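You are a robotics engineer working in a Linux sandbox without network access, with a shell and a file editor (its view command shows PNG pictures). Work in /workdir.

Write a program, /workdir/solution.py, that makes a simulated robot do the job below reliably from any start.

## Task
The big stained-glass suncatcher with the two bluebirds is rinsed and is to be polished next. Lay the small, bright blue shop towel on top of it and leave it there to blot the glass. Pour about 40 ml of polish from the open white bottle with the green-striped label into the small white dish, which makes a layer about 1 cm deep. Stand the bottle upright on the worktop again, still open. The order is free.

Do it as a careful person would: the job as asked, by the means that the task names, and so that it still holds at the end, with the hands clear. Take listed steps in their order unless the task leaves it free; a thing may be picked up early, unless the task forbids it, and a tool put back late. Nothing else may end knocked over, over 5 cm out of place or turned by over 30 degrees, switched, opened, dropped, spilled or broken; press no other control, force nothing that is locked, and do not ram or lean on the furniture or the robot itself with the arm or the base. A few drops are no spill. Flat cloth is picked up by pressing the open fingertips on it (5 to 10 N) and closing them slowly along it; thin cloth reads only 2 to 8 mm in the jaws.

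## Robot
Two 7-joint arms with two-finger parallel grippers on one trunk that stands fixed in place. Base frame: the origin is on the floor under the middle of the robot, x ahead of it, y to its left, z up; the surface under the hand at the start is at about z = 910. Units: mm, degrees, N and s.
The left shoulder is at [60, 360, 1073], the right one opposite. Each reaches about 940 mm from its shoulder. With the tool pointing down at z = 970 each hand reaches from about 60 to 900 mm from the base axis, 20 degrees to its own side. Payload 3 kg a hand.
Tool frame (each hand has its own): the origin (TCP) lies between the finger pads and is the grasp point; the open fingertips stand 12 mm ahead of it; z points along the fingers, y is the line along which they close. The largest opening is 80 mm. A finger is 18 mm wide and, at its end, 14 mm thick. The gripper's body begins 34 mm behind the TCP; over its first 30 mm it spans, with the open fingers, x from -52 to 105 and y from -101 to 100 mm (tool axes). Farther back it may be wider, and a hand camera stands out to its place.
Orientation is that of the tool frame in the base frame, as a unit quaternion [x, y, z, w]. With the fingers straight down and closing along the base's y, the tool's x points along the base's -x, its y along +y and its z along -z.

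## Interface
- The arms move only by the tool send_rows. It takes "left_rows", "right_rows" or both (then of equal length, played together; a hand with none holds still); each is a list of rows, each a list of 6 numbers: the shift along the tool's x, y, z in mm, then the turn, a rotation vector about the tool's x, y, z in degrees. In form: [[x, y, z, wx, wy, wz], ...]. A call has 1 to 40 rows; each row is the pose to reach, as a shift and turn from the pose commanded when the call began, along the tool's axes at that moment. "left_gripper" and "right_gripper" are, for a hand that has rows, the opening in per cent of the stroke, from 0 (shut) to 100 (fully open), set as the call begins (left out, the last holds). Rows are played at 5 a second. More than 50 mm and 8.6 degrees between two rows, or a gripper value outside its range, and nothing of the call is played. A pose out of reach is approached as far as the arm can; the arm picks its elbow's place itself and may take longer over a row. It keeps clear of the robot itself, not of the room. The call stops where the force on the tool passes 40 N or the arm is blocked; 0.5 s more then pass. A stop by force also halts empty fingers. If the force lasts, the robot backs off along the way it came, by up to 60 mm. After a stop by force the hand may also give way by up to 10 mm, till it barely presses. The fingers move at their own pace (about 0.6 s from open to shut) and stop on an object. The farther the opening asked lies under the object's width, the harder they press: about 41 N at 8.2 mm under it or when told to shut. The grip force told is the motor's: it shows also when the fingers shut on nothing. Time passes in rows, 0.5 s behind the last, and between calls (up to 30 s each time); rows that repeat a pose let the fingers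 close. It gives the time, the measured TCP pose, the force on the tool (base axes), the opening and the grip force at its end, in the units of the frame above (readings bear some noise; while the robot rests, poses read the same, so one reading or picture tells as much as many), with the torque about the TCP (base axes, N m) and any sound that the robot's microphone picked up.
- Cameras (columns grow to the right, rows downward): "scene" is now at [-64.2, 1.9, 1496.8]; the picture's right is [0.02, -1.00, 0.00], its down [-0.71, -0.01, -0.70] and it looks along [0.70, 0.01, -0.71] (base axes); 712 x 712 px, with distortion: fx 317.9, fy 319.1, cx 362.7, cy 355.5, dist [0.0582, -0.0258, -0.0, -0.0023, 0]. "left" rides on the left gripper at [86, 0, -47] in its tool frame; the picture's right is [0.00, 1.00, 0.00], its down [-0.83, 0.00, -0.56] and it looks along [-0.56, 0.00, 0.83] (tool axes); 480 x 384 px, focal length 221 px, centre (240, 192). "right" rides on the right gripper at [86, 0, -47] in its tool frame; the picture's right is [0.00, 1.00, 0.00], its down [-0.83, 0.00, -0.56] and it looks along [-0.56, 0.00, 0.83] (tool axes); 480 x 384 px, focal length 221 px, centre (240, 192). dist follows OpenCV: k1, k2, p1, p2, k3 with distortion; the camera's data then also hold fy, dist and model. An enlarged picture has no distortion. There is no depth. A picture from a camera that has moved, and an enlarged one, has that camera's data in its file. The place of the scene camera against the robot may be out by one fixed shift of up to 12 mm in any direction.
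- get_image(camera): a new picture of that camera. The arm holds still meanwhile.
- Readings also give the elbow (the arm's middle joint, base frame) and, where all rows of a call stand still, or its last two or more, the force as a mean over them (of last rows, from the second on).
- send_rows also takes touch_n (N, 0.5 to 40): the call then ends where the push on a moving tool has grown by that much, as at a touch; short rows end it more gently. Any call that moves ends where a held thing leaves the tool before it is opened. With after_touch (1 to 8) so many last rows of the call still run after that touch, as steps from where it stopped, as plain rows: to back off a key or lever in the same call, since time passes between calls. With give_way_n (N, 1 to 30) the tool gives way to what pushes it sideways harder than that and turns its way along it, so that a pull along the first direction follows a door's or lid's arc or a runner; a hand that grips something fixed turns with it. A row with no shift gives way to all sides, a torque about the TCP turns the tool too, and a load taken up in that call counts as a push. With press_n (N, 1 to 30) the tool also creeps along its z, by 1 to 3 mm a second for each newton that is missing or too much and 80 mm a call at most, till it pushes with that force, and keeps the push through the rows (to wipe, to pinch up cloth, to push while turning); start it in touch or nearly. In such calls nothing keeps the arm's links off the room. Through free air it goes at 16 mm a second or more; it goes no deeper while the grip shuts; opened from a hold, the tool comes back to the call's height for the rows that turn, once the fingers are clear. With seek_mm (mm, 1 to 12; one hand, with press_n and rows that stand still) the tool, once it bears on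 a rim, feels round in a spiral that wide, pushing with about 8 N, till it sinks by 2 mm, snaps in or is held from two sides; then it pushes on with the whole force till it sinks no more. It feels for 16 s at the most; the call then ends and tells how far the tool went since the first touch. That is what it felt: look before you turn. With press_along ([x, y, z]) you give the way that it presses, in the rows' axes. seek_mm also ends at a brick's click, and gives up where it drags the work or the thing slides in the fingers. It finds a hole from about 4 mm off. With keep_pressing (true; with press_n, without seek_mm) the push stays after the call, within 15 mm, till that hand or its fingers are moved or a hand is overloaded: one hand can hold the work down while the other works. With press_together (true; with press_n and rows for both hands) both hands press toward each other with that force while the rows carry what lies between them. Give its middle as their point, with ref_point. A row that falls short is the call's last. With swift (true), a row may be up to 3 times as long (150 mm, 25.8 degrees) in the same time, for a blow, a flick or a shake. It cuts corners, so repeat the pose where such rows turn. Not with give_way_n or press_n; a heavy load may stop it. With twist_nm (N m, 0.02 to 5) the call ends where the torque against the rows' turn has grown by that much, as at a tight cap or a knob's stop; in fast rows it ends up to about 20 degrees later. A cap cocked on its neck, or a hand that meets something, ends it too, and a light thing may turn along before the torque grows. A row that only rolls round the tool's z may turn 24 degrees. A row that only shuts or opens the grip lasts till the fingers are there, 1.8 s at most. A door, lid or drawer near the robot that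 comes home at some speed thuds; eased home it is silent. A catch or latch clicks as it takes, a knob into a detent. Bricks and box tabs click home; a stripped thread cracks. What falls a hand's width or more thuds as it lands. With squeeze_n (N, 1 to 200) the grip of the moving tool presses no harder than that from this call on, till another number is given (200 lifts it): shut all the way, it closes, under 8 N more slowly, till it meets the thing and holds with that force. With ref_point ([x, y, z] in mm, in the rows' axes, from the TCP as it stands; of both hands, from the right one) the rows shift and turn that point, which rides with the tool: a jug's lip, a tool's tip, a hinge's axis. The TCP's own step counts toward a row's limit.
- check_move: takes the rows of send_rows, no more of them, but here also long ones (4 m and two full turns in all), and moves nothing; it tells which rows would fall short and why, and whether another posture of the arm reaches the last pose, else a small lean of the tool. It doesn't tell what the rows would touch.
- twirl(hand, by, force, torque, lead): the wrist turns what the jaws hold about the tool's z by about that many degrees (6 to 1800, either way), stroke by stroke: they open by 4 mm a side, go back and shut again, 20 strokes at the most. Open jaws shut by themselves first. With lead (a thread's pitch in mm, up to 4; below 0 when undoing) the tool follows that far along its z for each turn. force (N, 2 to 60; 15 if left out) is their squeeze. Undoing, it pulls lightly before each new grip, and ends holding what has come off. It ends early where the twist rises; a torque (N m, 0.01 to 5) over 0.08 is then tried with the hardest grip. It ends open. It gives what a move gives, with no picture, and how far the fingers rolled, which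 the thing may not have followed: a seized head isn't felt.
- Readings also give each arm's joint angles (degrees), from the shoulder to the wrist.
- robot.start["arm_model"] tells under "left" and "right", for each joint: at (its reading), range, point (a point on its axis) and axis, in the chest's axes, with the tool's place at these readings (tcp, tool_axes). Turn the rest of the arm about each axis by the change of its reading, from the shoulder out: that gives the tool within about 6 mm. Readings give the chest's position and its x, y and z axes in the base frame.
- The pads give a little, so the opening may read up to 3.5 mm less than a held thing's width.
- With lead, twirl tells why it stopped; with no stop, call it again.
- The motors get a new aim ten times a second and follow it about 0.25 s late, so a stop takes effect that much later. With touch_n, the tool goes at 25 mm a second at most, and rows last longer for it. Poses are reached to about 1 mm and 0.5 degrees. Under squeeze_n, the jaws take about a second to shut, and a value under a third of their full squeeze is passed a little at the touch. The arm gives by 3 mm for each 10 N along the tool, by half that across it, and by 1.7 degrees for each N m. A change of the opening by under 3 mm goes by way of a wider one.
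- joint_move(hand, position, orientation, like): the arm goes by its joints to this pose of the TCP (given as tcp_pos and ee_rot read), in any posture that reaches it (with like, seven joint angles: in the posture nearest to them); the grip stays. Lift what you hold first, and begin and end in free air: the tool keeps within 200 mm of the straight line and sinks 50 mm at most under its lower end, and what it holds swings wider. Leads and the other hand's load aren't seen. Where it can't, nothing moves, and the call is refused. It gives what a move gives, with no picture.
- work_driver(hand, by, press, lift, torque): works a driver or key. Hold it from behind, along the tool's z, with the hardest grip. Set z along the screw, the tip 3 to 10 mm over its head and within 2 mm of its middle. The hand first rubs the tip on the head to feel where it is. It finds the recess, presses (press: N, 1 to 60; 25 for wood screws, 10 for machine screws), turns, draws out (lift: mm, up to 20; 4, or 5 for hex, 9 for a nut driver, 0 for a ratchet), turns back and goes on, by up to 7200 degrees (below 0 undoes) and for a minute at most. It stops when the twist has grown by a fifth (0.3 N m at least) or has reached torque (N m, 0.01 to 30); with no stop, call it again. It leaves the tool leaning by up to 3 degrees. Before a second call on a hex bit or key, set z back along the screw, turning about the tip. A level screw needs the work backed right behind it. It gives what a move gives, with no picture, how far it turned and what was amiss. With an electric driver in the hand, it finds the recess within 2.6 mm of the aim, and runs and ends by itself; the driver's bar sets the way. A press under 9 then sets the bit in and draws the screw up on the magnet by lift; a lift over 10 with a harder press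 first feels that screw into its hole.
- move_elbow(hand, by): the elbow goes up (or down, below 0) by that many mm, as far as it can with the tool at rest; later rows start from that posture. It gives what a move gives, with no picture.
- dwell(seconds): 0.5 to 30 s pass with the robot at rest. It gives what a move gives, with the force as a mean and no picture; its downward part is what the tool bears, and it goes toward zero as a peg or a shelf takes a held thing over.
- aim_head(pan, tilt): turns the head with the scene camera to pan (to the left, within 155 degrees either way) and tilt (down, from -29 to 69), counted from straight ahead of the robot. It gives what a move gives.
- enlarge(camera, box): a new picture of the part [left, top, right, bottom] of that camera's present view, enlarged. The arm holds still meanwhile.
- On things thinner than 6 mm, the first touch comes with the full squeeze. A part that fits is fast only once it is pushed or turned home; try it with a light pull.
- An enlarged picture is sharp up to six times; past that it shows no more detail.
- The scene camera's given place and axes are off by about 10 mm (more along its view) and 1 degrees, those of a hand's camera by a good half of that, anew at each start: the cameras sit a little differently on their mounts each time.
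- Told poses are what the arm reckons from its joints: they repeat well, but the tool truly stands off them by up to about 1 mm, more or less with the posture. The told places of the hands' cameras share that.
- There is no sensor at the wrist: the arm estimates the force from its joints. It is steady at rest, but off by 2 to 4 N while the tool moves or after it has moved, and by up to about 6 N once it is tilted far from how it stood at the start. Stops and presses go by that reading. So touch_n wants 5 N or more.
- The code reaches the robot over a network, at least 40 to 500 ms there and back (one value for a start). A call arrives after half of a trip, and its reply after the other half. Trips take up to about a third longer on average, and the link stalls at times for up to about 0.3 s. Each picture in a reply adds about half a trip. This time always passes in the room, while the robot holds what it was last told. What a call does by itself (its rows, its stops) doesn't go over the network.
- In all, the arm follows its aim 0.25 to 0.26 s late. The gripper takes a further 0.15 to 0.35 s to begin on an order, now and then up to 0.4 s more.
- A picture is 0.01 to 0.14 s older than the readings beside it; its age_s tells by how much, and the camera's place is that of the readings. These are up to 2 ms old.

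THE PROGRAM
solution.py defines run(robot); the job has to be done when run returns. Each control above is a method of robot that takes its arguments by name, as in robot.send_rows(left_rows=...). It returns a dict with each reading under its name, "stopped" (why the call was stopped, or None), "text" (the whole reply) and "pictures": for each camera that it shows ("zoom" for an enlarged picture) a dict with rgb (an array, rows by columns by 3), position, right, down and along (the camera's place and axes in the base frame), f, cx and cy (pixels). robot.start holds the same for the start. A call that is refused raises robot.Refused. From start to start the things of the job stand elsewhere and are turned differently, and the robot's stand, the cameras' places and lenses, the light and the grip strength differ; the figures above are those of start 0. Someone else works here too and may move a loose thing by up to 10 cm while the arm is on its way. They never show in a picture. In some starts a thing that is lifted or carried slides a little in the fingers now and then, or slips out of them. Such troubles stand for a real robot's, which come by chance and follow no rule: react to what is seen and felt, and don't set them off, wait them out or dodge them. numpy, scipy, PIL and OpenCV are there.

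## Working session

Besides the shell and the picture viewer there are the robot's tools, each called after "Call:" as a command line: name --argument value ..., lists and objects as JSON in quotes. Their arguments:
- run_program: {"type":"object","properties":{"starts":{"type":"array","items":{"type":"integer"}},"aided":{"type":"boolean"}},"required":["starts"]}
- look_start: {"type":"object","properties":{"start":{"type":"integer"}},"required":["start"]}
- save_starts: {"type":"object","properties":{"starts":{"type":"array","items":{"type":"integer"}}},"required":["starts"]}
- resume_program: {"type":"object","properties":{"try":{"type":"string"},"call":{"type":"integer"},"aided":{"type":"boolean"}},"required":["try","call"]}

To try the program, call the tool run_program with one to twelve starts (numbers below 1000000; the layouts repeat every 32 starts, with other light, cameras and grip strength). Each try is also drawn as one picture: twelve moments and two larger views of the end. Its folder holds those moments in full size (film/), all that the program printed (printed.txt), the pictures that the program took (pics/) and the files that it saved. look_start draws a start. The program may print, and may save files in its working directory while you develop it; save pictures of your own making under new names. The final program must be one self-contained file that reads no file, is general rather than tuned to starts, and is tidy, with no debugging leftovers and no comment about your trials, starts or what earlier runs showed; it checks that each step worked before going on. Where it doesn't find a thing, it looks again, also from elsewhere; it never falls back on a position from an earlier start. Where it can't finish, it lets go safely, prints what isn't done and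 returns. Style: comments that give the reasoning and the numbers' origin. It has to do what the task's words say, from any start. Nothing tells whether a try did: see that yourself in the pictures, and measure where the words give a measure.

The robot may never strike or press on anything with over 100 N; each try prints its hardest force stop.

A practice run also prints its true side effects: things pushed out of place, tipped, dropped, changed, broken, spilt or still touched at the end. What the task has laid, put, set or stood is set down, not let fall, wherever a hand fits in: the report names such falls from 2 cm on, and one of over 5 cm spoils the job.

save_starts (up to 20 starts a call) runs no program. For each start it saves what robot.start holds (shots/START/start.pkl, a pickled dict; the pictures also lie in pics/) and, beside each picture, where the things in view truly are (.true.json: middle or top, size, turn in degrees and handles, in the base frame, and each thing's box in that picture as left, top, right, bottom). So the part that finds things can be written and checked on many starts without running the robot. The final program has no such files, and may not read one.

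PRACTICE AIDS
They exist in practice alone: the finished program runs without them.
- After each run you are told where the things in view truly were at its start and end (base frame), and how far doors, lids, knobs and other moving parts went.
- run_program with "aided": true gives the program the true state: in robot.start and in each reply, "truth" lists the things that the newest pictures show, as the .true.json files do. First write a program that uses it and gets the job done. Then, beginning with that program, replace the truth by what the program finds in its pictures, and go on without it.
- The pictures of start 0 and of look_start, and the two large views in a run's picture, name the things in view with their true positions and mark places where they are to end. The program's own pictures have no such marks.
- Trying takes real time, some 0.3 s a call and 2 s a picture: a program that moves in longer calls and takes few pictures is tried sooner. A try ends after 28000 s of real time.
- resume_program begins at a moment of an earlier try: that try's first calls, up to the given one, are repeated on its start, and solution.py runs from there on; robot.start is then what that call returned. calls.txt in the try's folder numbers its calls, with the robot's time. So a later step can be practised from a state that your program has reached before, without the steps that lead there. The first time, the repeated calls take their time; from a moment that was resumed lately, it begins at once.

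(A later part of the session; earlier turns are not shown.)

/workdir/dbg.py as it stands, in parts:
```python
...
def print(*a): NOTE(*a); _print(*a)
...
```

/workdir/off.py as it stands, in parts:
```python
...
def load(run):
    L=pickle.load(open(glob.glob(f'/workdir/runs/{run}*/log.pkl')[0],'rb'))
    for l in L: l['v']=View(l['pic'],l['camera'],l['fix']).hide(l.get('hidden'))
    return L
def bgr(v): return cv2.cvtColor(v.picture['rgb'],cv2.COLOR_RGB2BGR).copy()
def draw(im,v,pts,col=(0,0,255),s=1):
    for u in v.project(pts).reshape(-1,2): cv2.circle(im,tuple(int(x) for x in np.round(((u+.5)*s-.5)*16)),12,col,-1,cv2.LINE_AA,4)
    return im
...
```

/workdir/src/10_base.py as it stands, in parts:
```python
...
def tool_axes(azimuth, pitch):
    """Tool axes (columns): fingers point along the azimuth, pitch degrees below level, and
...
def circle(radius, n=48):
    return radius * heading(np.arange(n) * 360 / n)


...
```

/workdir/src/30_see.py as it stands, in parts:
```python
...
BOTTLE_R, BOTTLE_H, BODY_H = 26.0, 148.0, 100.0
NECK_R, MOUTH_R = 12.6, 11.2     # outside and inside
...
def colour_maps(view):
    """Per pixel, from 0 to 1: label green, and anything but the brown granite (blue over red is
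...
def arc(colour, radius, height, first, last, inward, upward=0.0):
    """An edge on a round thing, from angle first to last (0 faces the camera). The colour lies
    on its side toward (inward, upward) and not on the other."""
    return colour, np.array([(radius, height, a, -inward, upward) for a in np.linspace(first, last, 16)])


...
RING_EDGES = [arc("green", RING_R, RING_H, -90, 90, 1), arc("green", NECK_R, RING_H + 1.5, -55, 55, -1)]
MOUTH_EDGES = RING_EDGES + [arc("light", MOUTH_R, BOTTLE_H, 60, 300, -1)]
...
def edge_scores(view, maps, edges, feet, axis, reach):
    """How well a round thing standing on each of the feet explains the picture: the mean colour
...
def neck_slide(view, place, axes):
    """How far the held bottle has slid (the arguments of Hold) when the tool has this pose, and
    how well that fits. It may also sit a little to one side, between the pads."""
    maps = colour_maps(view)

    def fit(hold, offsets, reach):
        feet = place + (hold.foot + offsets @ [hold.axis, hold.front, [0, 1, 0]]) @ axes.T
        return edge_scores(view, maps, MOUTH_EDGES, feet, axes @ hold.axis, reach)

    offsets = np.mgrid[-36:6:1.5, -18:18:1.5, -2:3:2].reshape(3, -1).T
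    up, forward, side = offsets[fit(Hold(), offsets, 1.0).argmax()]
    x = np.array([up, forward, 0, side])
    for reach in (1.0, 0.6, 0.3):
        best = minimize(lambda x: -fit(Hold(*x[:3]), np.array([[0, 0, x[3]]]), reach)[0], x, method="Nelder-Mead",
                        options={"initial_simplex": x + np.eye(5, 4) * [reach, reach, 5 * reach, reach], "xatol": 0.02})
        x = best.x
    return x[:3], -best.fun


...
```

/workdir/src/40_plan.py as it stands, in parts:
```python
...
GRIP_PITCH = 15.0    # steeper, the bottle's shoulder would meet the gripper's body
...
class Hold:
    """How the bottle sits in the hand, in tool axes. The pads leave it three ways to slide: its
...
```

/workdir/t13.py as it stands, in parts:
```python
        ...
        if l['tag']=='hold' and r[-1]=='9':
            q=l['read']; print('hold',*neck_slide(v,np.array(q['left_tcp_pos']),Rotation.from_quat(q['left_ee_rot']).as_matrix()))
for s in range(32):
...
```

View /workdir/runs/021_start39/film.png

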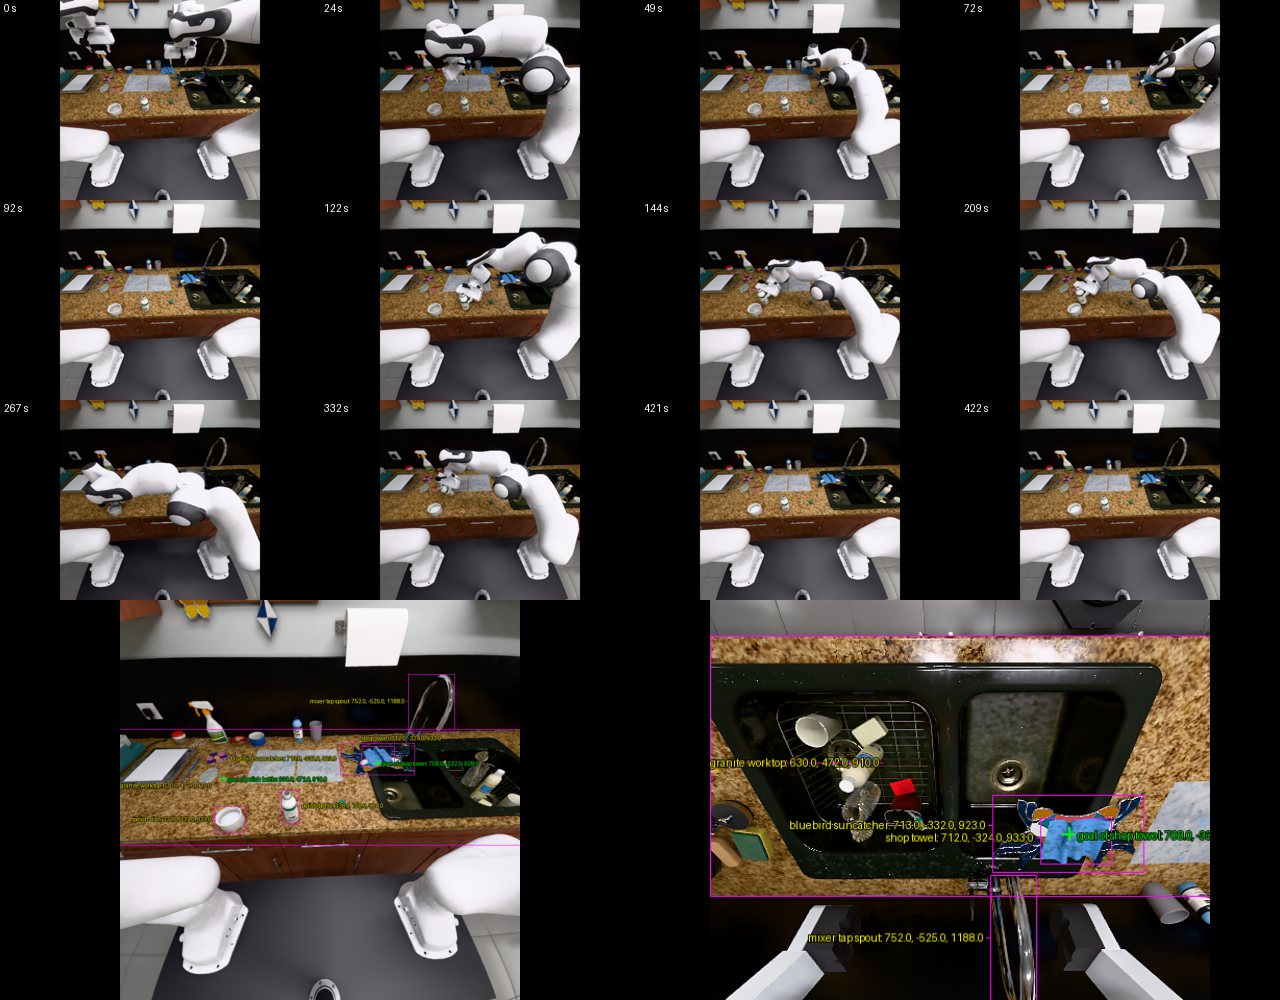

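```bash
cd /workdir && cat runs/021_start39/notes.txt | cut -c1-150; ls runs/021_start39 runs/021_start39/film
```

```text
fix right [ 3.1 -7.9  2.5  0.3  0.   0.2] [-1.1  9.   5.9 -1.3  0.   0.3]
done? [ 905.1 -114.8  925. ] 22296.0 [ 704.5 -331.8  925. ]
towel [ 911.1 -114.8  922. ] 21228.0
towel [ 912.4 -115.1  922. ] 20588.0
touch [ 865.  -134.5  925.9]
pinch 2.0
pinch 2.0
heart None
heart None
done? [ 723.3 -329.9  925. ] 19392.0 [ 704.5 -331.8  925. ]
sight scene (26.0, 148.0) [338.4 107.5 910. ] 0.48 0.84
sight scene (45.0, 46.0) [331.9 336.6 910. ] 0.89 0.96
plan 0.83 right 150.0 150.0 [ 24.9  14.    3.9  93.3  63.5 113.5  63.2]
sight right (26.0, 148.0) [339.9 108.3 910. ] 0.33 0.56
sight right (26.0, 148.0) [339.4 107.8 910. ] 0.26 0.56
sight right (26.0, 148.0) [339.4 107.5 910. ] 0.57 0.64
sight right (26.0, 148.0) [289.8 135.  910. ] 0.27 0.15
sight right (26.0, 148.0) [339.4 107.8 910. ] 0.27 0.5
last look [339.5 108.1 910. ] 0.6696747
slide [0.1 0.1 0.2] 0.79 51.6 
slide [ 0.1 -0.1  0.3] 0.78 51.6 
sight scene (45.0, 46.0) [332.  336.7 910. ] 0.91 0.96
slide [-3.4  3.2  3.9] 0.79 51.3 
sight scene (45.0, 46.0) [331.9 336.6 910. ] 0.92 0.96
slide [-4.4  3.3  5.3] 0.82 51.3 
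sight scene (45.0, 46.0) [332.  336.7 910. ] 0.92 0.96
slide [-7.7  6.6  7.1] 0.81 51.3 
The bottle slid in the fingers; gripping it anew.
down -0.5 [1.4, -0.2, 2.1] 
last look [418.3 287.4 910. ] 0.62925005
slide [-0.9 -0.1  0.4] 0.8 51.3 
slide [-0.3  0.  -0.1] 0.79 51.3 
slide [-0.9  0.1  0. ] 0.79 51.3 
sight right (45.0, 46.0) [332.2 337.1 910. ] 0.71 0.7
depth 221 8.5 0.15
GAUGE 1.2
GAUGE at 82.0
slide [-0.9  0.3  0.2] 0.79 51.3 
sight right (45.0, 46.0) [331.9 337.1 910. ] 0.74 0.69
depth 221 8.1 0.12
GAUGE 0.0
GAUGE at 86.5
slide [-35.   -2.6  -6.2] 0.35 50.5 
slide [-1.1 -3.7  0.3] 0.45 50.5 
sight right (45.0, 46.0) [331.7 337.3 910. ] 0.73 0.7
depth 221 13.8 0.28
GAUGE 22.4
GAUGE at 86.5
slide [-29.5  -5.6  -3.3] 0.35 50.5 
slide [-20.4  -4.5   5.1] 0.41 50.5 
The bottle slid in the fingers; gripping it anew.
sight right (45.0, 46.0) [331.6 337.2 910. ] 0.73 0.73
depth 221 14.0 0.23
GAUGE 23.2
GAUGE at 86.5
slide [-1.2 -2.4 -4.1] 0.51 49.9 
slide [-0.9 -2.4 -3.8] 0.53 49.9 
The bottle slid in the fingers; gripping it anew.
down 0.7 [0.5, 0.3, 1.7] 
last look [412.4 291.7 910. ] 0.7347765
slide [-0.8 -0.5  0.5] 0.8 49.9 
slide [-21.2   0.7  -0.7] 0.79 49.9 
The bottle slid in the fingers; gripping it anew.
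down 0.9 [0.4, 1.0, 1.4] 
last look [410.7 291.5 910. ] 0.628956
slide [-0.1  0.  -0.1] 0.8 49.9 
slide [-0.3  0.   0.1] 0.82 49.9 
sight right (45.0, 46.0) [332. 337. 910.] 0.73 0.7
depth 221 13.8 0.28
GAUGE 22.4
GAUGE at 86.5
slide [-0.4  0.2  0.1] 0.81 49.9 
sight right (45.0, 46.0) [331.9 337.3 910. ] 0.72 0.7
depth 221 15.2 0.29
GAUGE 28.0
GAUGE at 87.9
slide [-0.4  0.2 -0.1] 0.81 49.9 
sight right (45.0, 46.0) [331.8 337.3 910. ] 0.72 0.68
depth 221 15.9 0.27
GAUGE 30.8
GAUGE at 89.0
slide [-0.6 -0.1 -0.2] 0.81 49.9 
sight right (45.0, 46.0) [331.9 337.2 910. ] 0.71 0.7
depth 221 17.9 0.28
GAUGE 38.8
slide [-0.1 -0.2 -0.1] 0.81 49.9 
slide [-0.5 -0.3 -0.2] 0.81 49.9 
slide [-0.3  0.1  0.2] 0.81 49.9 
slide [0.1 0.3 0.1] 0.8 49.9 
down 0.0 [2.5, -0.5, 2.7] 
sight scene (26.0, 148.0) [338.9 107.7 910. ] 0.48 0.85
sight scene (45.0, 46.0) [331.9 336.6 910. ] 0.89 0.96
Done: pouring the polish and standing the bottle up again
heart None
done? [ 723.1 -330.2  925. ] 19344.0 [ 704.5 -331.8  925. ]
Done: laying the towel on the suncatcher
The dish holds about 39 ml.
runs/021_start39:
calls.txt
film
film.png
log.pkl
notes.txt
pics
printed.txt
solution.py

runs/021_start39/film:
00_0s.png
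01_24s.png
02_49s.png
03_72s.png
04_92s.png
05_122s.png
06_144s.png
07_209s.png
08_267s.png
09_332s.png
10_421s.png
11_422s.png
```

```bash
cd /workdir && cat off.py && cat > t16.py <<'E'
import sys
from off import *
L=load(sys.argv[1])
H=[e for e in L if e['tag']=='hold']
print(len(H))
idx=[int(a) for a in sys.argv[2:]]
ims=[]
for i in idx:
    im=cv2.cvtColor(H[i]['pic']['rgb'],cv2.COLOR_RGB2BGR).copy()
    cv2.putText(im,str(i),(5,25),0,0.8,(0,255,255),2); ims.append(im)
while len(ims)%3: ims.append(ims[0]*0)
cv2.imwrite('v/holds.png',np.vstack([np.hstack(ims[k:k+3]) for k in range(0,len(ims),3)]))
E
python t16.py 021_start39 7 8 9 10 11 12 13 14 15
```

```text
import glob,pickle,cv2,numpy as np
exec(''.join(open(f).read() for f in sorted(glob.glob('/workdir/src/*.py'))))
np.set_printoptions(precision=2,suppress=True,linewidth=170)
def NOTE(*a): print(*a)
def load(run):
    L=pickle.load(open(glob.glob(f'/workdir/runs/{run}*/log.pkl')[0],'rb'))
    for l in L: l['v']=View(l['pic'],l['camera'],l['fix']).hide(l.get('hidden'))
    return L
def bgr(v): return cv2.cvtColor(v.picture['rgb'],cv2.COLOR_RGB2BGR).copy()
def draw(im,v,pts,col=(0,0,255),s=1):
    for u in v.project(pts).reshape(-1,2): cv2.circle(im,tuple(int(x) for x in np.round(((u+.5)*s-.5)*16)),12,col,-1,cv2.LINE_AA,4)
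    return im
def KEEP(t,tag,v,**k): return v
26
```

View /workdir/v/holds.png

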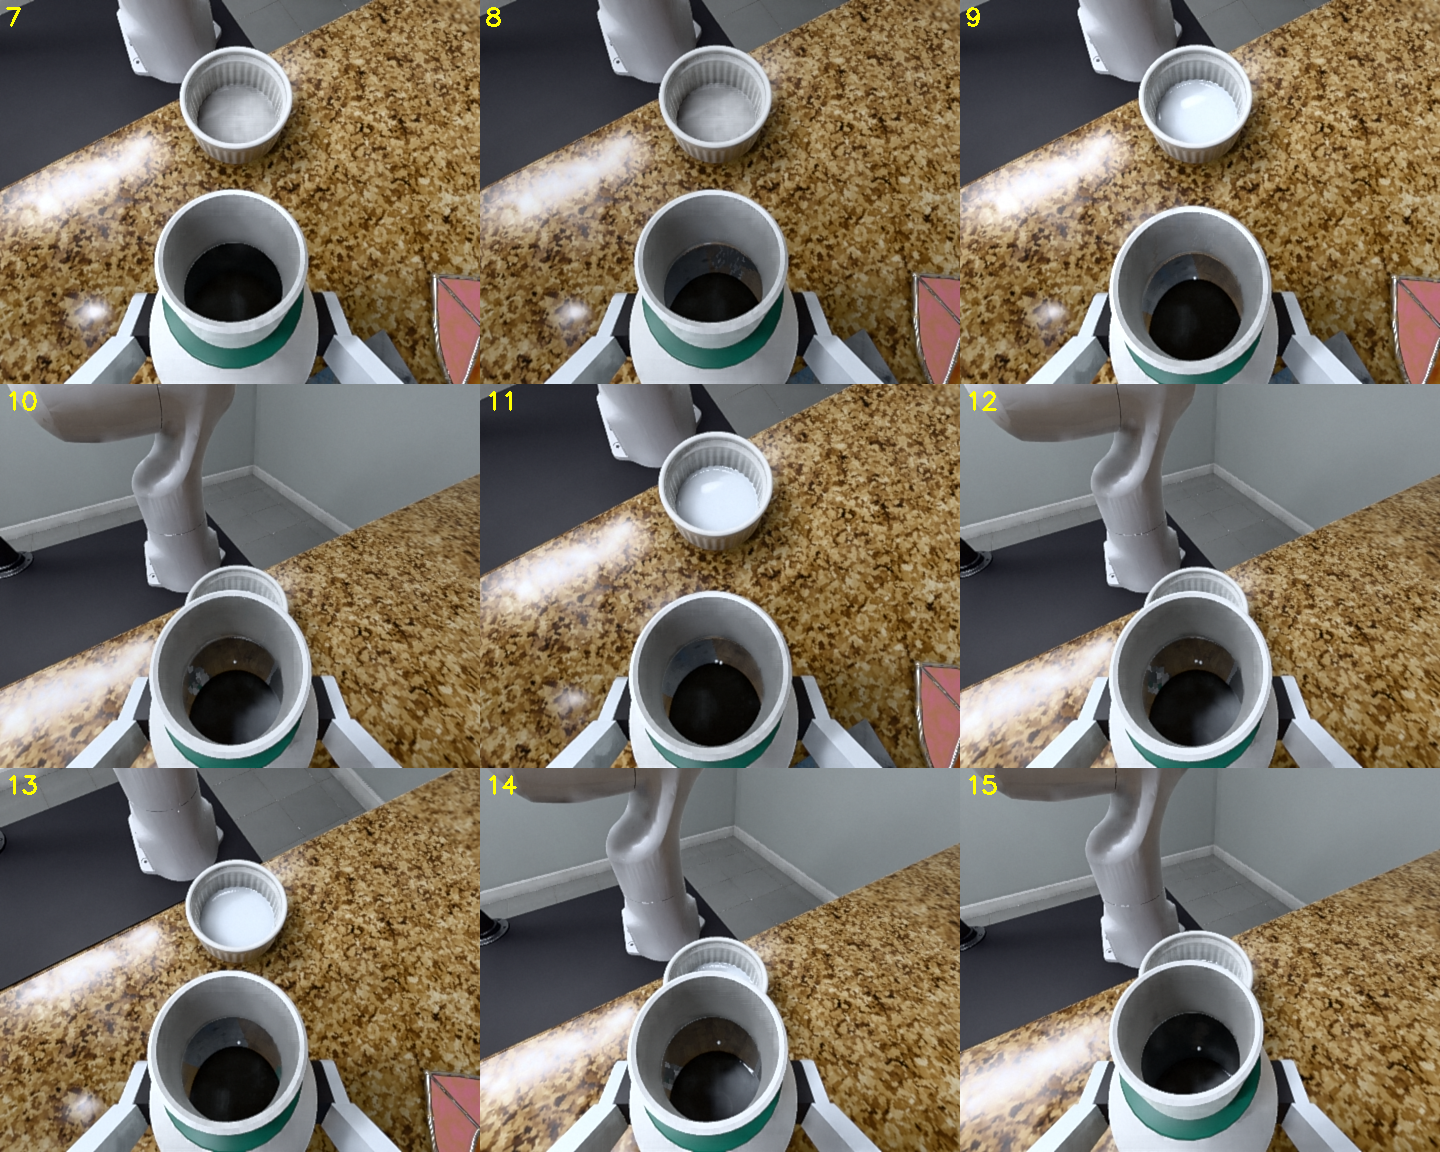

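```bash
cd /workdir && ls runs/*/log.pkl | tail -20 && cat > t17.py <<'E'
from off import *
def pose(e):
    r=e['read']; h=e['camera']
    return np.array(r[h+'_tcp_pos']), Rotation.from_quat(r[h+'_ee_rot']).as_matrix()
for run,idx in (('021_start39',[0,1,7,8,15,19]),('021_start33',[0,1,5,6,7]),('021_start35',[0,1,4,5,6])):
    H=[e for e in load(run) if e['tag']=='hold']
    for i in idx:
        e=H[i]; v=e['v']; pl,ax=pose(e)
        s,f=neck_slide(v,pl,ax); h=Hold(*s); maps=colour_maps(v)
        feet=(pl+ax@h.foot)[None]
        best=[]
        for side in (-1,-.5,0,.5,1):
            ft=feet+side*ax[:,1]
            best.append((edge_scores(v,maps,MOUTH_EDGES,ft,ax@h.axis,0.3)[0],side))
        ft=feet+max(best)[1]*ax[:,1]
        R=[]
        for r in np.arange(10,12.6,.2):
            for z in np.arange(122,140,.25):
                R.append((edge_scores(v,maps,[arc('light',r,z,100,260,-1)],ft,ax@h.axis,0.15)[0],r,z))
        R=np.array(R); m=R[R[:,0].argmax()]; k=R[np.abs(R[:,1]-11.2)<.01]; m2=k[k[:,0].argmax()]
        O=np.array([(edge_scores(v,maps,[arc('pale',r,BOTTLE_H,90,270,1)],ft,ax@h.axis,0.15)[0],r) for r in np.arange(11.8,14,.1)])
        print(run,i,s,round(f,2),m,m2,O[O[:,0].argmax()])
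E
python t17.py
```

```text
runs/013_start9/log.pkl
runs/014_start9/log.pkl
runs/015_start9/log.pkl
runs/017_start6/log.pkl
runs/017_start9/log.pkl
runs/018_start2/log.pkl
runs/018_start30/log.pkl
runs/018_start4/log.pkl
runs/018_start6/log.pkl
runs/021_start33/log.pkl
runs/021_start35/log.pkl
runs/021_start39/log.pkl
021_start39 0 [0.12 0.11 0.2 ] 0.79 [  0.54  11.   128.  ] [  0.51  11.2  127.75] [ 0.19 13.6 ]
021_start39 1 [ 0.09 -0.09  0.29] 0.78 [  0.57  11.   128.  ] [  0.55  11.2  127.75] [ 0.15 13.6 ]
021_start39 7 [-0.89  0.09  0.01] 0.79 [  0.83  11.6  127.  ] [  0.81  11.2  128.  ] [ 0.51 13.1 ]
021_start39 8 [-0.86  0.27  0.22] 0.79 [  0.5   12.4  125.25] [  0.37  11.2  127.75] [ 0.5 13.1]
021_start39 15 [-0.79 -0.47  0.49] 0.8 [  0.85  11.8  127.  ] [  0.82  11.2  128.25] [ 0.19 12.9 ]
021_start39 19 [-0.42  0.16  0.06] 0.81 [  0.47  12.2  125.5 ] [  0.4   11.2  127.25] [ 0.44 13.1 ]
021_start33 0 [0.19 0.31 0.68] 0.86 [  0.26  10.6  125.25] [  0.22  11.2  124.5 ] [ 0.14 13.1 ]
021_start33 1 [-0.05  0.25  0.35] 0.86 [  0.29  10.4  125.5 ] [  0.26  11.2  124.5 ] [ 0.11 13.  ]
021_start33 5 [0.16 0.37 0.35] 0.87 [  0.3   10.4  125.25] [  0.26  11.2  124.  ] [ 0.01 13.8 ]
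021_start33 6 [0.28 0.49 0.46] 0.86 [  0.32  11.6  123.75] [  0.29  11.2  124.5 ] [ 0.05 12.6 ]
021_start33 7 [-0.09  0.36 -0.42] 0.86 [  0.27  10.   125.5 ] [  0.24  11.2  123.75] [ 0.28 12.8 ]
021_start35 0 [-0.06  0.54 -0.28] 0.83 [  0.38  11.   126.25] [  0.36  11.2  125.75] [ 0.11 12.9 ]
021_start35 1 [-0.44  0.38 -0.54] 0.81 [  0.39  11.   126.  ] [  0.37  11.2  125.75] [ 0.09 12.7 ]
021_start35 4 [ 0.13  0.43 -0.19] 0.84 [  0.45  12.4  124.5 ] [  0.35  11.2  125.75] [ 0.62 12.8 ]
021_start35 5 [ 0.23  0.37 -0.63] 0.84 [  0.27  11.4  126.  ] [  0.26  11.2  125.5 ] [ 0.58 12.9 ]
021_start35 6 [ 0.21  0.27 -0.57] 0.84 [  0.3  11.6 126. ] [  0.28  11.2  125.5 ] [ 0.57 12.9 ]
```

```bash
cd /workdir && cat > t18.py <<'E'
from off import *
def pose(e):
    r=e['read']; h=e['camera']
    return np.array(r[h+'_tcp_pos']), Rotation.from_quat(r[h+'_ee_rot']).as_matrix()
ims=[]
for run,idx in (('021_start39',[0,7]),('021_start33',[0,6]),('021_start35',[0,5]),('018_start6',[0]),('018_start4',[0]),('018_start30',[0])):
    H=[e for e in load(run) if e['tag']=='hold']
    for i in idx:
        e=H[i]; v=e['v']; pl,ax=pose(e)
        s,f=neck_slide(v,pl,ax); h=Hold(*s)
        im=bgr(v); B=np.array([ax@h.front,ax[:,1],ax@h.axis])
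        for r,z,c in ((11.2,148,(0,0,255)),(15.5,131.3,(0,255,255)),(11.2,127.5,(255,0,255))):
            draw(im,v,pl+ax@h.foot+(circle(r,24)+[0,0,z])@B,c)
        ims.append(cv2.resize(im[160:,110:370],None,fx=1.8,fy=1.8))
cv2.imwrite('v/holds.png',np.vstack([np.hstack(ims[k:k+3]) for k in range(0,len(ims),3)]))
E
python t18.py
```

```text
(no output)
```

View /workdir/v/holds.png

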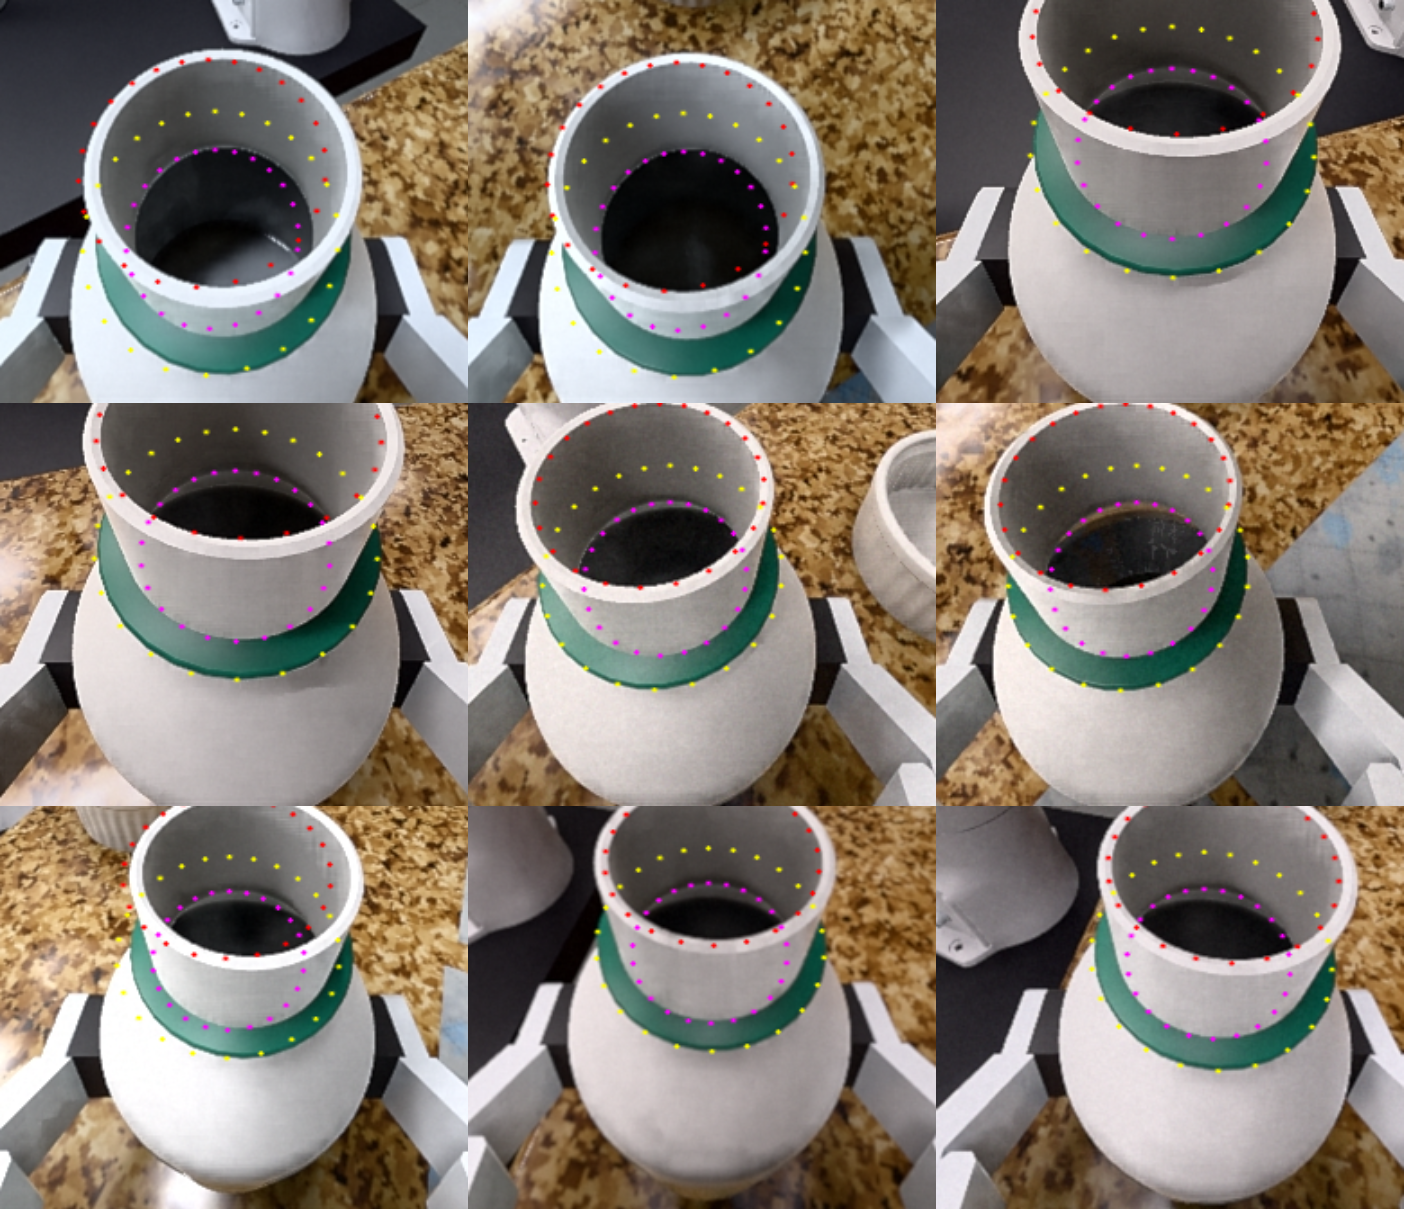

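```bash
cd /workdir && cat > t19.py <<'E'
from off import *
import time
def pose(e):
    r=e['read']; h=e['camera']
    return np.array(r[h+'_tcp_pos']), Rotation.from_quat(r[h+'_ee_rot']).as_matrix()
HELD=RING_EDGES+[arc("light", MOUTH_R, BOTTLE_H, 90, 270, -1),arc("light", MOUTH_R, BOTTLE_H, -90, 90, -1),arc("light", 12.9, BOTTLE_H, 60, 300, 1),arc("light", MOUTH_R, 128, 120, 240, -1)]
def neck2(view, place, axes,E=HELD):
    maps = colour_maps(view)
    def fit(hold, offsets, reach):
        feet = place + (hold.foot + offsets @ [hold.axis, hold.front, [0, 1, 0]]) @ axes.T
        return edge_scores(view, maps, E, feet, axes @ hold.axis, reach)
    def refine(x):
        for reach in (1.0, 0.6, 0.3):
            best = minimize(lambda x: -fit(Hold(*x[:3]), np.array([[0, 0, x[3]]]), reach)[0], x, method="Nelder-Mead",
                        options={"initial_simplex": x + np.eye(5, 4) * [reach, reach, 5 * reach, reach], "xatol": 0.02})
            x = best.x
        return -best.fun,x
    offsets = np.mgrid[-36:6:1.5, -18:18:1.0, -2:2.1:1].reshape(3, -1).T
    leans=np.arange(-15,16,3.)
    S=np.array([fit(Hold(lean=l),offsets,0.8) for l in leans])
    i,j=np.unravel_index(S.argmax(),S.shape)
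    h=Hold(lean=leans[i]); f,_,a=tool_axes(0,GRIP_PITCH); d=offsets[j,0]*h.axis+offsets[j,1]*h.front
    far=np.linalg.norm(offsets-offsets[j],axis=1)>8
    sc,x=refine(np.array([d@a,d@f,leans[i],offsets[j,2]]))
    return x,sc,S.max(),S[:,far].max()
for run in ('021_start39','021_start33','021_start35','018_start6','018_start4','018_start30','017_start6'):
    H=[e for e in load(run) if e['tag']=='hold']
    print(run,len(H))
    for i,e in enumerate(H):
        if run!='021_start39' and i%2: continue
        v=e['v']; pl,ax=pose(e)
        s,f=neck_slide(v,pl,ax); t=time.time(); x,sc,c1,c2=neck2(v,pl,ax)
        print(i,'pitch %.0f'%np.degrees(np.arcsin(-ax[2,2])),np.round(s,1),round(f,2),'|',np.round(x,1),'%.2f coarse %.2f vs %.2f  %.1fs'%(sc,c1,c2,time.time()-t))
E
python t19.py
```

```text
021_start39 26
0 pitch 15 [0.1 0.1 0.2] 0.79 | [0.  0.1 0.4 1.8] 0.83 coarse 0.88 vs 0.44  1.0s
1 pitch 15 [ 0.1 -0.1  0.3] 0.78 | [-0.  -0.   0.2  1.8] 0.80 coarse 0.85 vs 0.43  1.0s
2 pitch 15 [-3.4  3.2  3.9] 0.79 | [-3.5  3.1  4.3  1.3] 0.80 coarse 0.85 vs 0.33  1.0s
3 pitch 11 [-4.4  3.3  5.3] 0.82 | [-4.5  3.1  7.3  0.5] 0.75 coarse 0.82 vs 0.35  1.0s
4 pitch 11 [-7.7  6.6  7.1] 0.81 | [-7.7  6.2 11.8  1.2] 0.65 coarse 0.87 vs 0.43  1.0s
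5 pitch 15 [-0.9 -0.1  0.4] 0.8 | [-1.  -0.1  0.   1.4] 0.81 coarse 0.86 vs 0.45  1.0s
6 pitch 15 [-0.3  0.  -0.1] 0.79 | [-0.4  0.  -0.2  1.3] 0.81 coarse 0.85 vs 0.47  1.0s
7 pitch 45 [-0.9  0.1  0. ] 0.79 | [-1.   0.1 -0.1  1.4] 0.85 coarse 0.88 vs 0.44  1.1s
8 pitch 45 [-0.9  0.3  0.2] 0.79 | [-1.   0.2  0.6  1.2] 0.80 coarse 0.84 vs 0.51  1.2s
9 pitch 45 [-35.   -2.6  -6.2] 0.35 | [-1.6 -3.  -3.6  1.3] 0.58 coarse 0.66 vs 0.46  1.1s
10 pitch 15 [-1.1 -3.7  0.3] 0.45 | [-1.4 -2.9 -3.3  1.5] 0.57 coarse 0.66 vs 0.50  1.1s
11 pitch 45 [-29.5  -5.6  -3.3] 0.35 | [-1.7 -3.  -3.9  1.4] 0.53 coarse 0.58 vs 0.44  1.1s
12 pitch 15 [-20.4  -4.5   5.1] 0.41 | [-1.9 -3.4 -3.9  1.4] 0.55 coarse 0.66 vs 0.49  1.1s
13 pitch 40 [-1.2 -2.4 -4.1] 0.51 | [-1.4 -2.2 -4.8  1.1] 0.59 coarse 0.67 vs 0.52  1.0s
14 pitch 19 [-0.9 -2.4 -3.8] 0.53 | [-1.1 -2.1 -4.7  0.8] 0.60 coarse 0.66 vs 0.49  1.0s
15 pitch 15 [-0.8 -0.5  0.5] 0.8 | [-0.8 -0.4 -0.1  0.5] 0.82 coarse 0.85 vs 0.42  1.0s
16 pitch 15 [-21.2   0.7  -0.7] 0.79 | [-21.4   0.7  -0.3   1.1] 0.76 coarse 0.82 vs 0.40  1.0s
17 pitch 15 [-0.1  0.  -0.1] 0.8 | [-0.2  0.1  0.3  0.7] 0.81 coarse 0.82 vs 0.39  1.0s
18 pitch 15 [-0.3  0.   0.1] 0.82 | [-0.5  0.   0.3  0.4] 0.82 coarse 0.84 vs 0.39  1.1s
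19 pitch 45 [-0.4  0.2  0.1] 0.81 | [-0.6  0.1  1.   0.9] 0.81 coarse 0.82 vs 0.43  1.0s
20 pitch 45 [-0.4  0.2 -0.1] 0.81 | [-0.7  0.2  1.   0.5] 0.82 coarse 0.77 vs 0.44  1.1s
21 pitch 45 [-0.6 -0.1 -0.2] 0.81 | [-0.8 -0.2  0.8  0.6] 0.80 coarse 0.81 vs 0.33  1.0s
22 pitch 15 [-0.1 -0.2 -0.1] 0.81 | [-0.3 -0.2  0.8  0.5] 0.79 coarse 0.78 vs 0.33  1.0s
23 pitch 15 [-0.5 -0.3 -0.2] 0.81 | [-0.7 -0.3  0.4  0.6] 0.77 coarse 0.79 vs 0.32  1.0s
24 pitch 15 [-0.3  0.1  0.2] 0.81 | [-0.5  0.1  0.6  0.8] 0.81 coarse 0.84 vs 0.36  1.1s
25 pitch 15 [0.1 0.3 0.1] 0.8 | [-0.1  0.3  0.4  0.6] 0.81 coarse 0.85 vs 0.33  1.1s
021_start33 17
0 pitch 15 [0.2 0.3 0.7] 0.86 | [0.2 0.1 3.2 0.3] 0.67 coarse 0.75 vs 0.31  1.0s
2 pitch 15 [-0.3 -0.   0.3] 0.86 | [-0.2 -0.3  3.6  0.9] 0.64 coarse 0.77 vs 0.31  1.1s
4 pitch 15 [-0.2 -0.   0.4] 0.87 | [-0.2 -0.2  3.9  0.3] 0.64 coarse 0.72 vs 0.33  1.1s
6 pitch 15 [0.3 0.5 0.5] 0.86 | [0.3 0.3 4.  0.4] 0.65 coarse 0.71 vs 0.32  1.0s
8 pitch 45 [-0.3 -0.1 -0.3] 0.86 | [-0.3 -0.3  3.   0.5] 0.61 coarse 0.64 vs 0.32  1.0s
10 pitch 45 [-0.2  0.4 -0.2] 0.86 | [-0.3  0.5 -0.8  0.5] 0.69 coarse 0.67 vs 0.31  1.1s
12 pitch 15 [-0.3  0.1  0.5] 0.87 | [-0.4 -0.   1.5  0.5] 0.68 coarse 0.61 vs 0.34  1.0s
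14 pitch 14 [-0.   0.5  1. ] 0.86 | [-0.   0.3  3.   0.4] 0.64 coarse 0.77 vs 0.32  1.0s
16 pitch 15 [-0.2  0.6  0.8] 0.86 | [-0.3  0.4  3.   0.4] 0.64 coarse 0.73 vs 0.35  1.0s
021_start35 12
0 pitch 15 [-0.1  0.5 -0.3] 0.83 | [-0.2  0.3  1.7 -0.4] 0.73 coarse 0.85 vs 0.36  1.0s
2 pitch 15 [-0.1  0.7 -0.8] 0.83 | [-0.2  0.4  2.7 -0.3] 0.68 coarse 0.84 vs 0.35  1.0s
4 pitch 45 [ 0.1  0.4 -0.2] 0.84 | [-0.   0.2  1.6  0.1] 0.74 coarse 0.89 vs 0.37  1.0s
6 pitch 45 [ 0.2  0.3 -0.6] 0.84 | [ 0.   0.1  1.2 -0.1] 0.71 coarse 0.83 vs 0.37  1.0s
8 pitch 45 [ 0.1  0.  -0.9] 0.84 | [-0.  -0.2  3.5 -0.1] 0.64 coarse 0.77 vs 0.36  1.0s
10 pitch 15 [-0.4  0.2 -0.4] 0.83 | [-0.6 -0.   1.4  0. ] 0.70 coarse 0.78 vs 0.34  1.0s
018_start6 60
0 pitch 15 [ 0.4  0.2 -0.6] 0.83 | [ 0.3 -0.   1.6  2. ] 0.71 coarse 0.86 vs 0.35  1.0s
2 pitch 14 [-0.5  0.2 -0.6] 0.82 | [-0.7 -0.   1.9  2.2] 0.68 coarse 0.83 vs 0.40  1.0s
4 pitch 45 [-0.1 -0.1 -1.3] 0.85 | [-0.2 -0.4  1.6  1.2] 0.73 coarse 0.90 vs 0.39  1.0s
6 pitch 45 [-0.3  0.2 -1.2] 0.83 | [-0.4  0.3 -0.8  1.6] 0.70 coarse 0.71 vs 0.34  1.0s
8 pitch 45 [ 0.  -0.1 -1.1] 0.85 | [-0.1 -0.2  0.9  1.7] 0.72 coarse 0.82 vs 0.35  1.0s
10 pitch 45 [ 0.1 -0.3 -1.2] 0.84 | [-0.1 -0.4  0.6  1.5] 0.72 coarse 0.83 vs 0.35  1.0s
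12 pitch 45 [-0.8 -1.4 -4.9] 0.82 | [-1.  -1.5 -3.8  1.2] 0.83 coarse 0.88 vs 0.33  1.0s
14 pitch 46 [-0.8 -1.1 -5.3] 0.82 | [-0.9 -1.2 -4.1  1.1] 0.80 coarse 0.86 vs 0.34  1.0s
16 pitch 44 [-1.1 -1.5 -5.2] 0.82 | [-1.3 -1.5 -3.8  1.2] 0.79 coarse 0.86 vs 0.33  1.0s
18 pitch 46 [-0.8 -1.5 -5.2] 0.82 | [-0.9 -1.6 -3.9  0.9] 0.82 coarse 0.87 vs 0.33  1.0s
20 pitch 47 [-1.  -1.4 -5.2] 0.82 | [-1.2 -1.5 -4.   0.9] 0.81 coarse 0.86 vs 0.33  1.0s
22 pitch 45 [-1.2 -1.6 -5.3] 0.82 | [-1.4 -1.6 -4.   1.1] 0.80 coarse 0.87 vs 0.33  1.0s
24 pitch 20 [-0.6 -1.5 -5.2] 0.79 | [-0.9 -1.5 -4.3  1.1] 0.77 coarse 0.85 vs 0.33  1.0s
26 pitch 15 [0.  0.  0.1] 0.83 | [-0.1 -0.3  2.5  1.8] 0.72 coarse 0.83 vs 0.37  1.1s
28 pitch 15 [ 0.1 -0.5  0.1] 0.81 | [ 0.  -0.8  2.6  1.6] 0.68 coarse 0.81 vs 0.39  1.5s
30 pitch 45 [-0.1 -0.4 -0.1] 0.84 | [-0.2 -0.6  2.2  1.3] 0.73 coarse 0.86 vs 0.39  1.5s
32 pitch 15 [-0.1 -0.5  0.3] 0.81 | [-0.1 -0.8  2.6  1.7] 0.69 coarse 0.81 vs 0.39  1.5s
34 pitch 15 [-0.2  0.5 -0.6] 0.83 | [-0.3  0.2  1.9  2. ] 0.73 coarse 0.85 vs 0.38  1.5s
36 pitch 15 [-0.5  0.8 -0.5] 0.82 | [-0.6  0.5  2.1  2.1] 0.69 coarse 0.85 vs 0.42  1.5s
38 pitch 45 [-0.5  0.5 -0.7] 0.84 | [-0.7  0.6 -0.6  1.5] 0.73 coarse 0.76 vs 0.36  1.1s
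40 pitch 15 [ 0.2  0.5 -0.5] 0.81 | [0.1 0.2 2.2 1.5] 0.69 coarse 0.81 vs 0.38  1.0s
42 pitch 15 [-0.7 -0.7 -0.6] 0.83 | [-0.9 -0.9  1.7  1.8] 0.76 coarse 0.79 vs 0.36  0.9s
44 pitch 15 [-0.7 -1.1 -0.6] 0.83 | [-0.8 -1.3  1.8  1.7] 0.73 coarse 0.84 vs 0.34  1.0s
46 pitch 45 [-1.1 -1.2 -1.2] 0.85 | [-1.3 -1.4  1.6  1.2] 0.77 coarse 0.84 vs 0.36  0.9s
48 pitch 15 [-1.  -1.  -0.8] 0.82 | [-1.2 -1.2  1.9  1.5] 0.73 coarse 0.85 vs 0.36  1.0s
50 pitch 15 [0.7 0.1 0.1] 0.82 | [ 0.6 -0.2  2.1  1.7] 0.72 coarse 0.83 vs 0.36  1.0s
52 pitch 15 [-0.2 -0.5 -0.2] 0.84 | [-0.3 -0.8  3.8  1.3] 0.70 coarse 0.85 vs 0.39  1.0s
54 pitch 15 [-0.6 -0.3 -0.2] 0.83 | [-0.7 -0.6  5.2  1.2] 0.67 coarse 0.81 vs 0.36  1.0s
56 pitch 45 [-0.5 -0.5 -0.4] 0.84 | [-0.6 -0.7  2.   0.9] 0.75 coarse 0.84 vs 0.35  1.3s
58 pitch 15 [-0.6 -1.1  0.4] 0.83 | [-0.7 -1.4  4.7  1.1] 0.69 coarse 0.84 vs 0.41  1.1s
018_start4 28
0 pitch 15 [ 0.3 -1.1 -1. ] 0.84 | [ 0.2 -1.5  2.6  0.3] 0.70 coarse 0.78 vs 0.38  1.3s
2 pitch 15 [ 0.5 -0.4 -1.1] 0.83 | [ 0.6 -0.9  4.4  0.7] 0.61 coarse 0.73 vs 0.39  1.0s
4 pitch 15 [ 0.8 -0.7 -0.7] 0.85 | [ 0.8 -0.4 -1.4  0.7] 0.65 coarse 0.70 vs 0.38  1.0s
6 pitch 15 [ 0.4 -0.6 -0.8] 0.86 | [ 0.3 -0.5 -0.6  0.5] 0.65 coarse 0.76 vs 0.38  1.0s
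8 pitch 15 [ 0.6 -0.3 -0.6] 0.87 | [ 0.7 -0.8  5.   0.3] 0.59 coarse 0.72 vs 0.38  1.0s
10 pitch 15 [-0.1 -0.5 -1. ] 0.86 | [-0.  -0.9  3.9  0.2] 0.64 coarse 0.81 vs 0.38  1.0s
12 pitch 85 [ 1.  -0.5 -1.3] 0.84 | [ 1.  -1.3  6.7  0.2] 0.57 coarse 0.78 vs 0.44  1.1s
14 pitch 89 [ 0.4 -0.2 -0.9] 0.84 | [ 0.4 -1.   7.   0.2] 0.58 coarse 0.75 vs 0.40  1.5s
16 pitch 87 [ 0.5 -0.3 -1.1] 0.83 | [ 0.6 -1.   5.9  0.1] 0.63 coarse 0.76 vs 0.40  1.5s
18 pitch 86 [ 0.6 -0.6 -2.6] 0.81 | [ 0.8 -1.5  7.   0.1] 0.58 coarse 0.69 vs 0.37  1.1s
20 pitch 15 [ 0.3 -1.1 -1.3] 0.86 | [ 0.3 -1.2  0.6  0.2] 0.70 coarse 0.79 vs 0.35  1.1s
22 pitch 15 [ 0.4 -0.8 -1.5] 0.88 | [ 0.3 -0.8 -0.9  0.2] 0.66 coarse 0.79 vs 0.36  1.0s
24 pitch 15 [ 0.4 -1.3 -1.5] 0.86 | [ 0.2 -1.5  1.6 -0.1] 0.69 coarse 0.78 vs 0.37  1.1s
26 pitch 15 [ 0.5 -1.4 -1.7] 0.84 | [ 0.5 -1.9  4.9  0. ] 0.61 coarse 0.81 vs 0.38  1.0s
018_start30 18
0 pitch 15 [-0.6  0.  -0.3] 0.85 | [-0.8  0.3 -0.8  0.4] 0.70 coarse 0.77 vs 0.36  1.0s
2 pitch 15 [-1.1  0.7 -0.3] 0.84 | [-1.2  0.5  2.   0.6] 0.69 coarse 0.74 vs 0.36  1.0s
4 pitch 15 [-0.6  0.3 -0.6] 0.84 | [-0.7  0.5 -0.9  0.1] 0.70 coarse 0.82 vs 0.39  1.0s
6 pitch 85 [-0.2  0.8 -0.5] 0.83 | [-0.4  0.5  4.1  0.5] 0.59 coarse 0.80 vs 0.40  1.0s
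8 pitch 89 [-0.4 -0.1 -0.5] 0.84 | [-0.7 -0.5  6.1  0.2] 0.59 coarse 0.78 vs 0.39  1.2s
10 pitch 87 [-0.5  0.7 -0.6] 0.85 | [-0.6  0.3  4.8  0.8] 0.66 coarse 0.74 vs 0.33  1.0s
12 pitch 87 [-0.3  0.3 -0.2] 0.85 | [-0.4  0.   3.4  0.6] 0.61 coarse 0.70 vs 0.42  1.0s
14 pitch 15 [-0.4 -0.6  0. ] 0.84 | [-0.5 -0.7  1.7  0.8] 0.66 coarse 0.68 vs 0.33  1.0s
16 pitch 15 [-0.6 -0.5  0. ] 0.84 | [-0.8 -0.7  1.7  0.5] 0.69 coarse 0.71 vs 0.35  1.0s
017_start6 26
0 pitch 15 [ 3.1 -0.7 -0.4] 0.84 | [ 3.1 -1.3  7.3  1.5] 0.61 coarse 0.76 vs 0.36  1.0s
2 pitch 15 [ 3.2 -0.9  0.1] 0.83 | [ 3.3 -1.5  7.4  1.3] 0.60 coarse 0.77 vs 0.36  1.0s
4 pitch 15 [ 2.8 -0.6  0.3] 0.83 | [ 3.  -1.2  7.8  1.1] 0.60 coarse 0.80 vs 0.38  1.1s
6 pitch 15 [ 2.6 -0.5 -0.6] 0.84 | [ 2.5 -0.7  1.7  2.1] 0.69 coarse 0.84 vs 0.37  1.0s
8 pitch 15 [-22.8  -8.7   0.3] 0.79 | [-22.9  -8.6  -0.1   1. ] 0.80 coarse 0.87 vs 0.55  1.0s
10 pitch 14 [-22.7  -8.5   0.1] 0.76 | [-22.7  -8.4  -0.4   1.8] 0.78 coarse 0.86 vs 0.51  1.0s
12 pitch 15 [ 2.8  0.3 -0.3] 0.83 | [2.8 0.1 1.9 2.2] 0.64 coarse 0.81 vs 0.38  1.0s
14 pitch 45 [ 3. -0. -1.] 0.84 | [ 2.9  0.  -0.4  2. ] 0.72 coarse 0.83 vs 0.40  1.3s
16 pitch 15 [ 3.7  0.2 -0.2] 0.82 | [ 3.6 -0.1  2.   2.4] 0.63 coarse 0.69 vs 0.34  1.5s
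18 pitch 15 [ 2.8  0.1 -0.3] 0.84 | [ 2.6 -0.1  1.8  1.9] 0.66 coarse 0.81 vs 0.37  1.1s
20 pitch 45 [ 2.7  0.9 -0.8] 0.85 | [ 2.5  1.1 -0.2  1.3] 0.71 coarse 0.81 vs 0.38  1.1s
22 pitch 15 [ 2.8  1.7 -0.4] 0.85 | [2.8 1.3 2.2 1.4] 0.67 coarse 0.77 vs 0.35  1.1s
24 pitch 15 [-22.1  -0.7  -0.5] 0.75 | [-22.2  -0.7   0.2   1.9] 0.77 coarse 0.88 vs 0.40  1.0s
```

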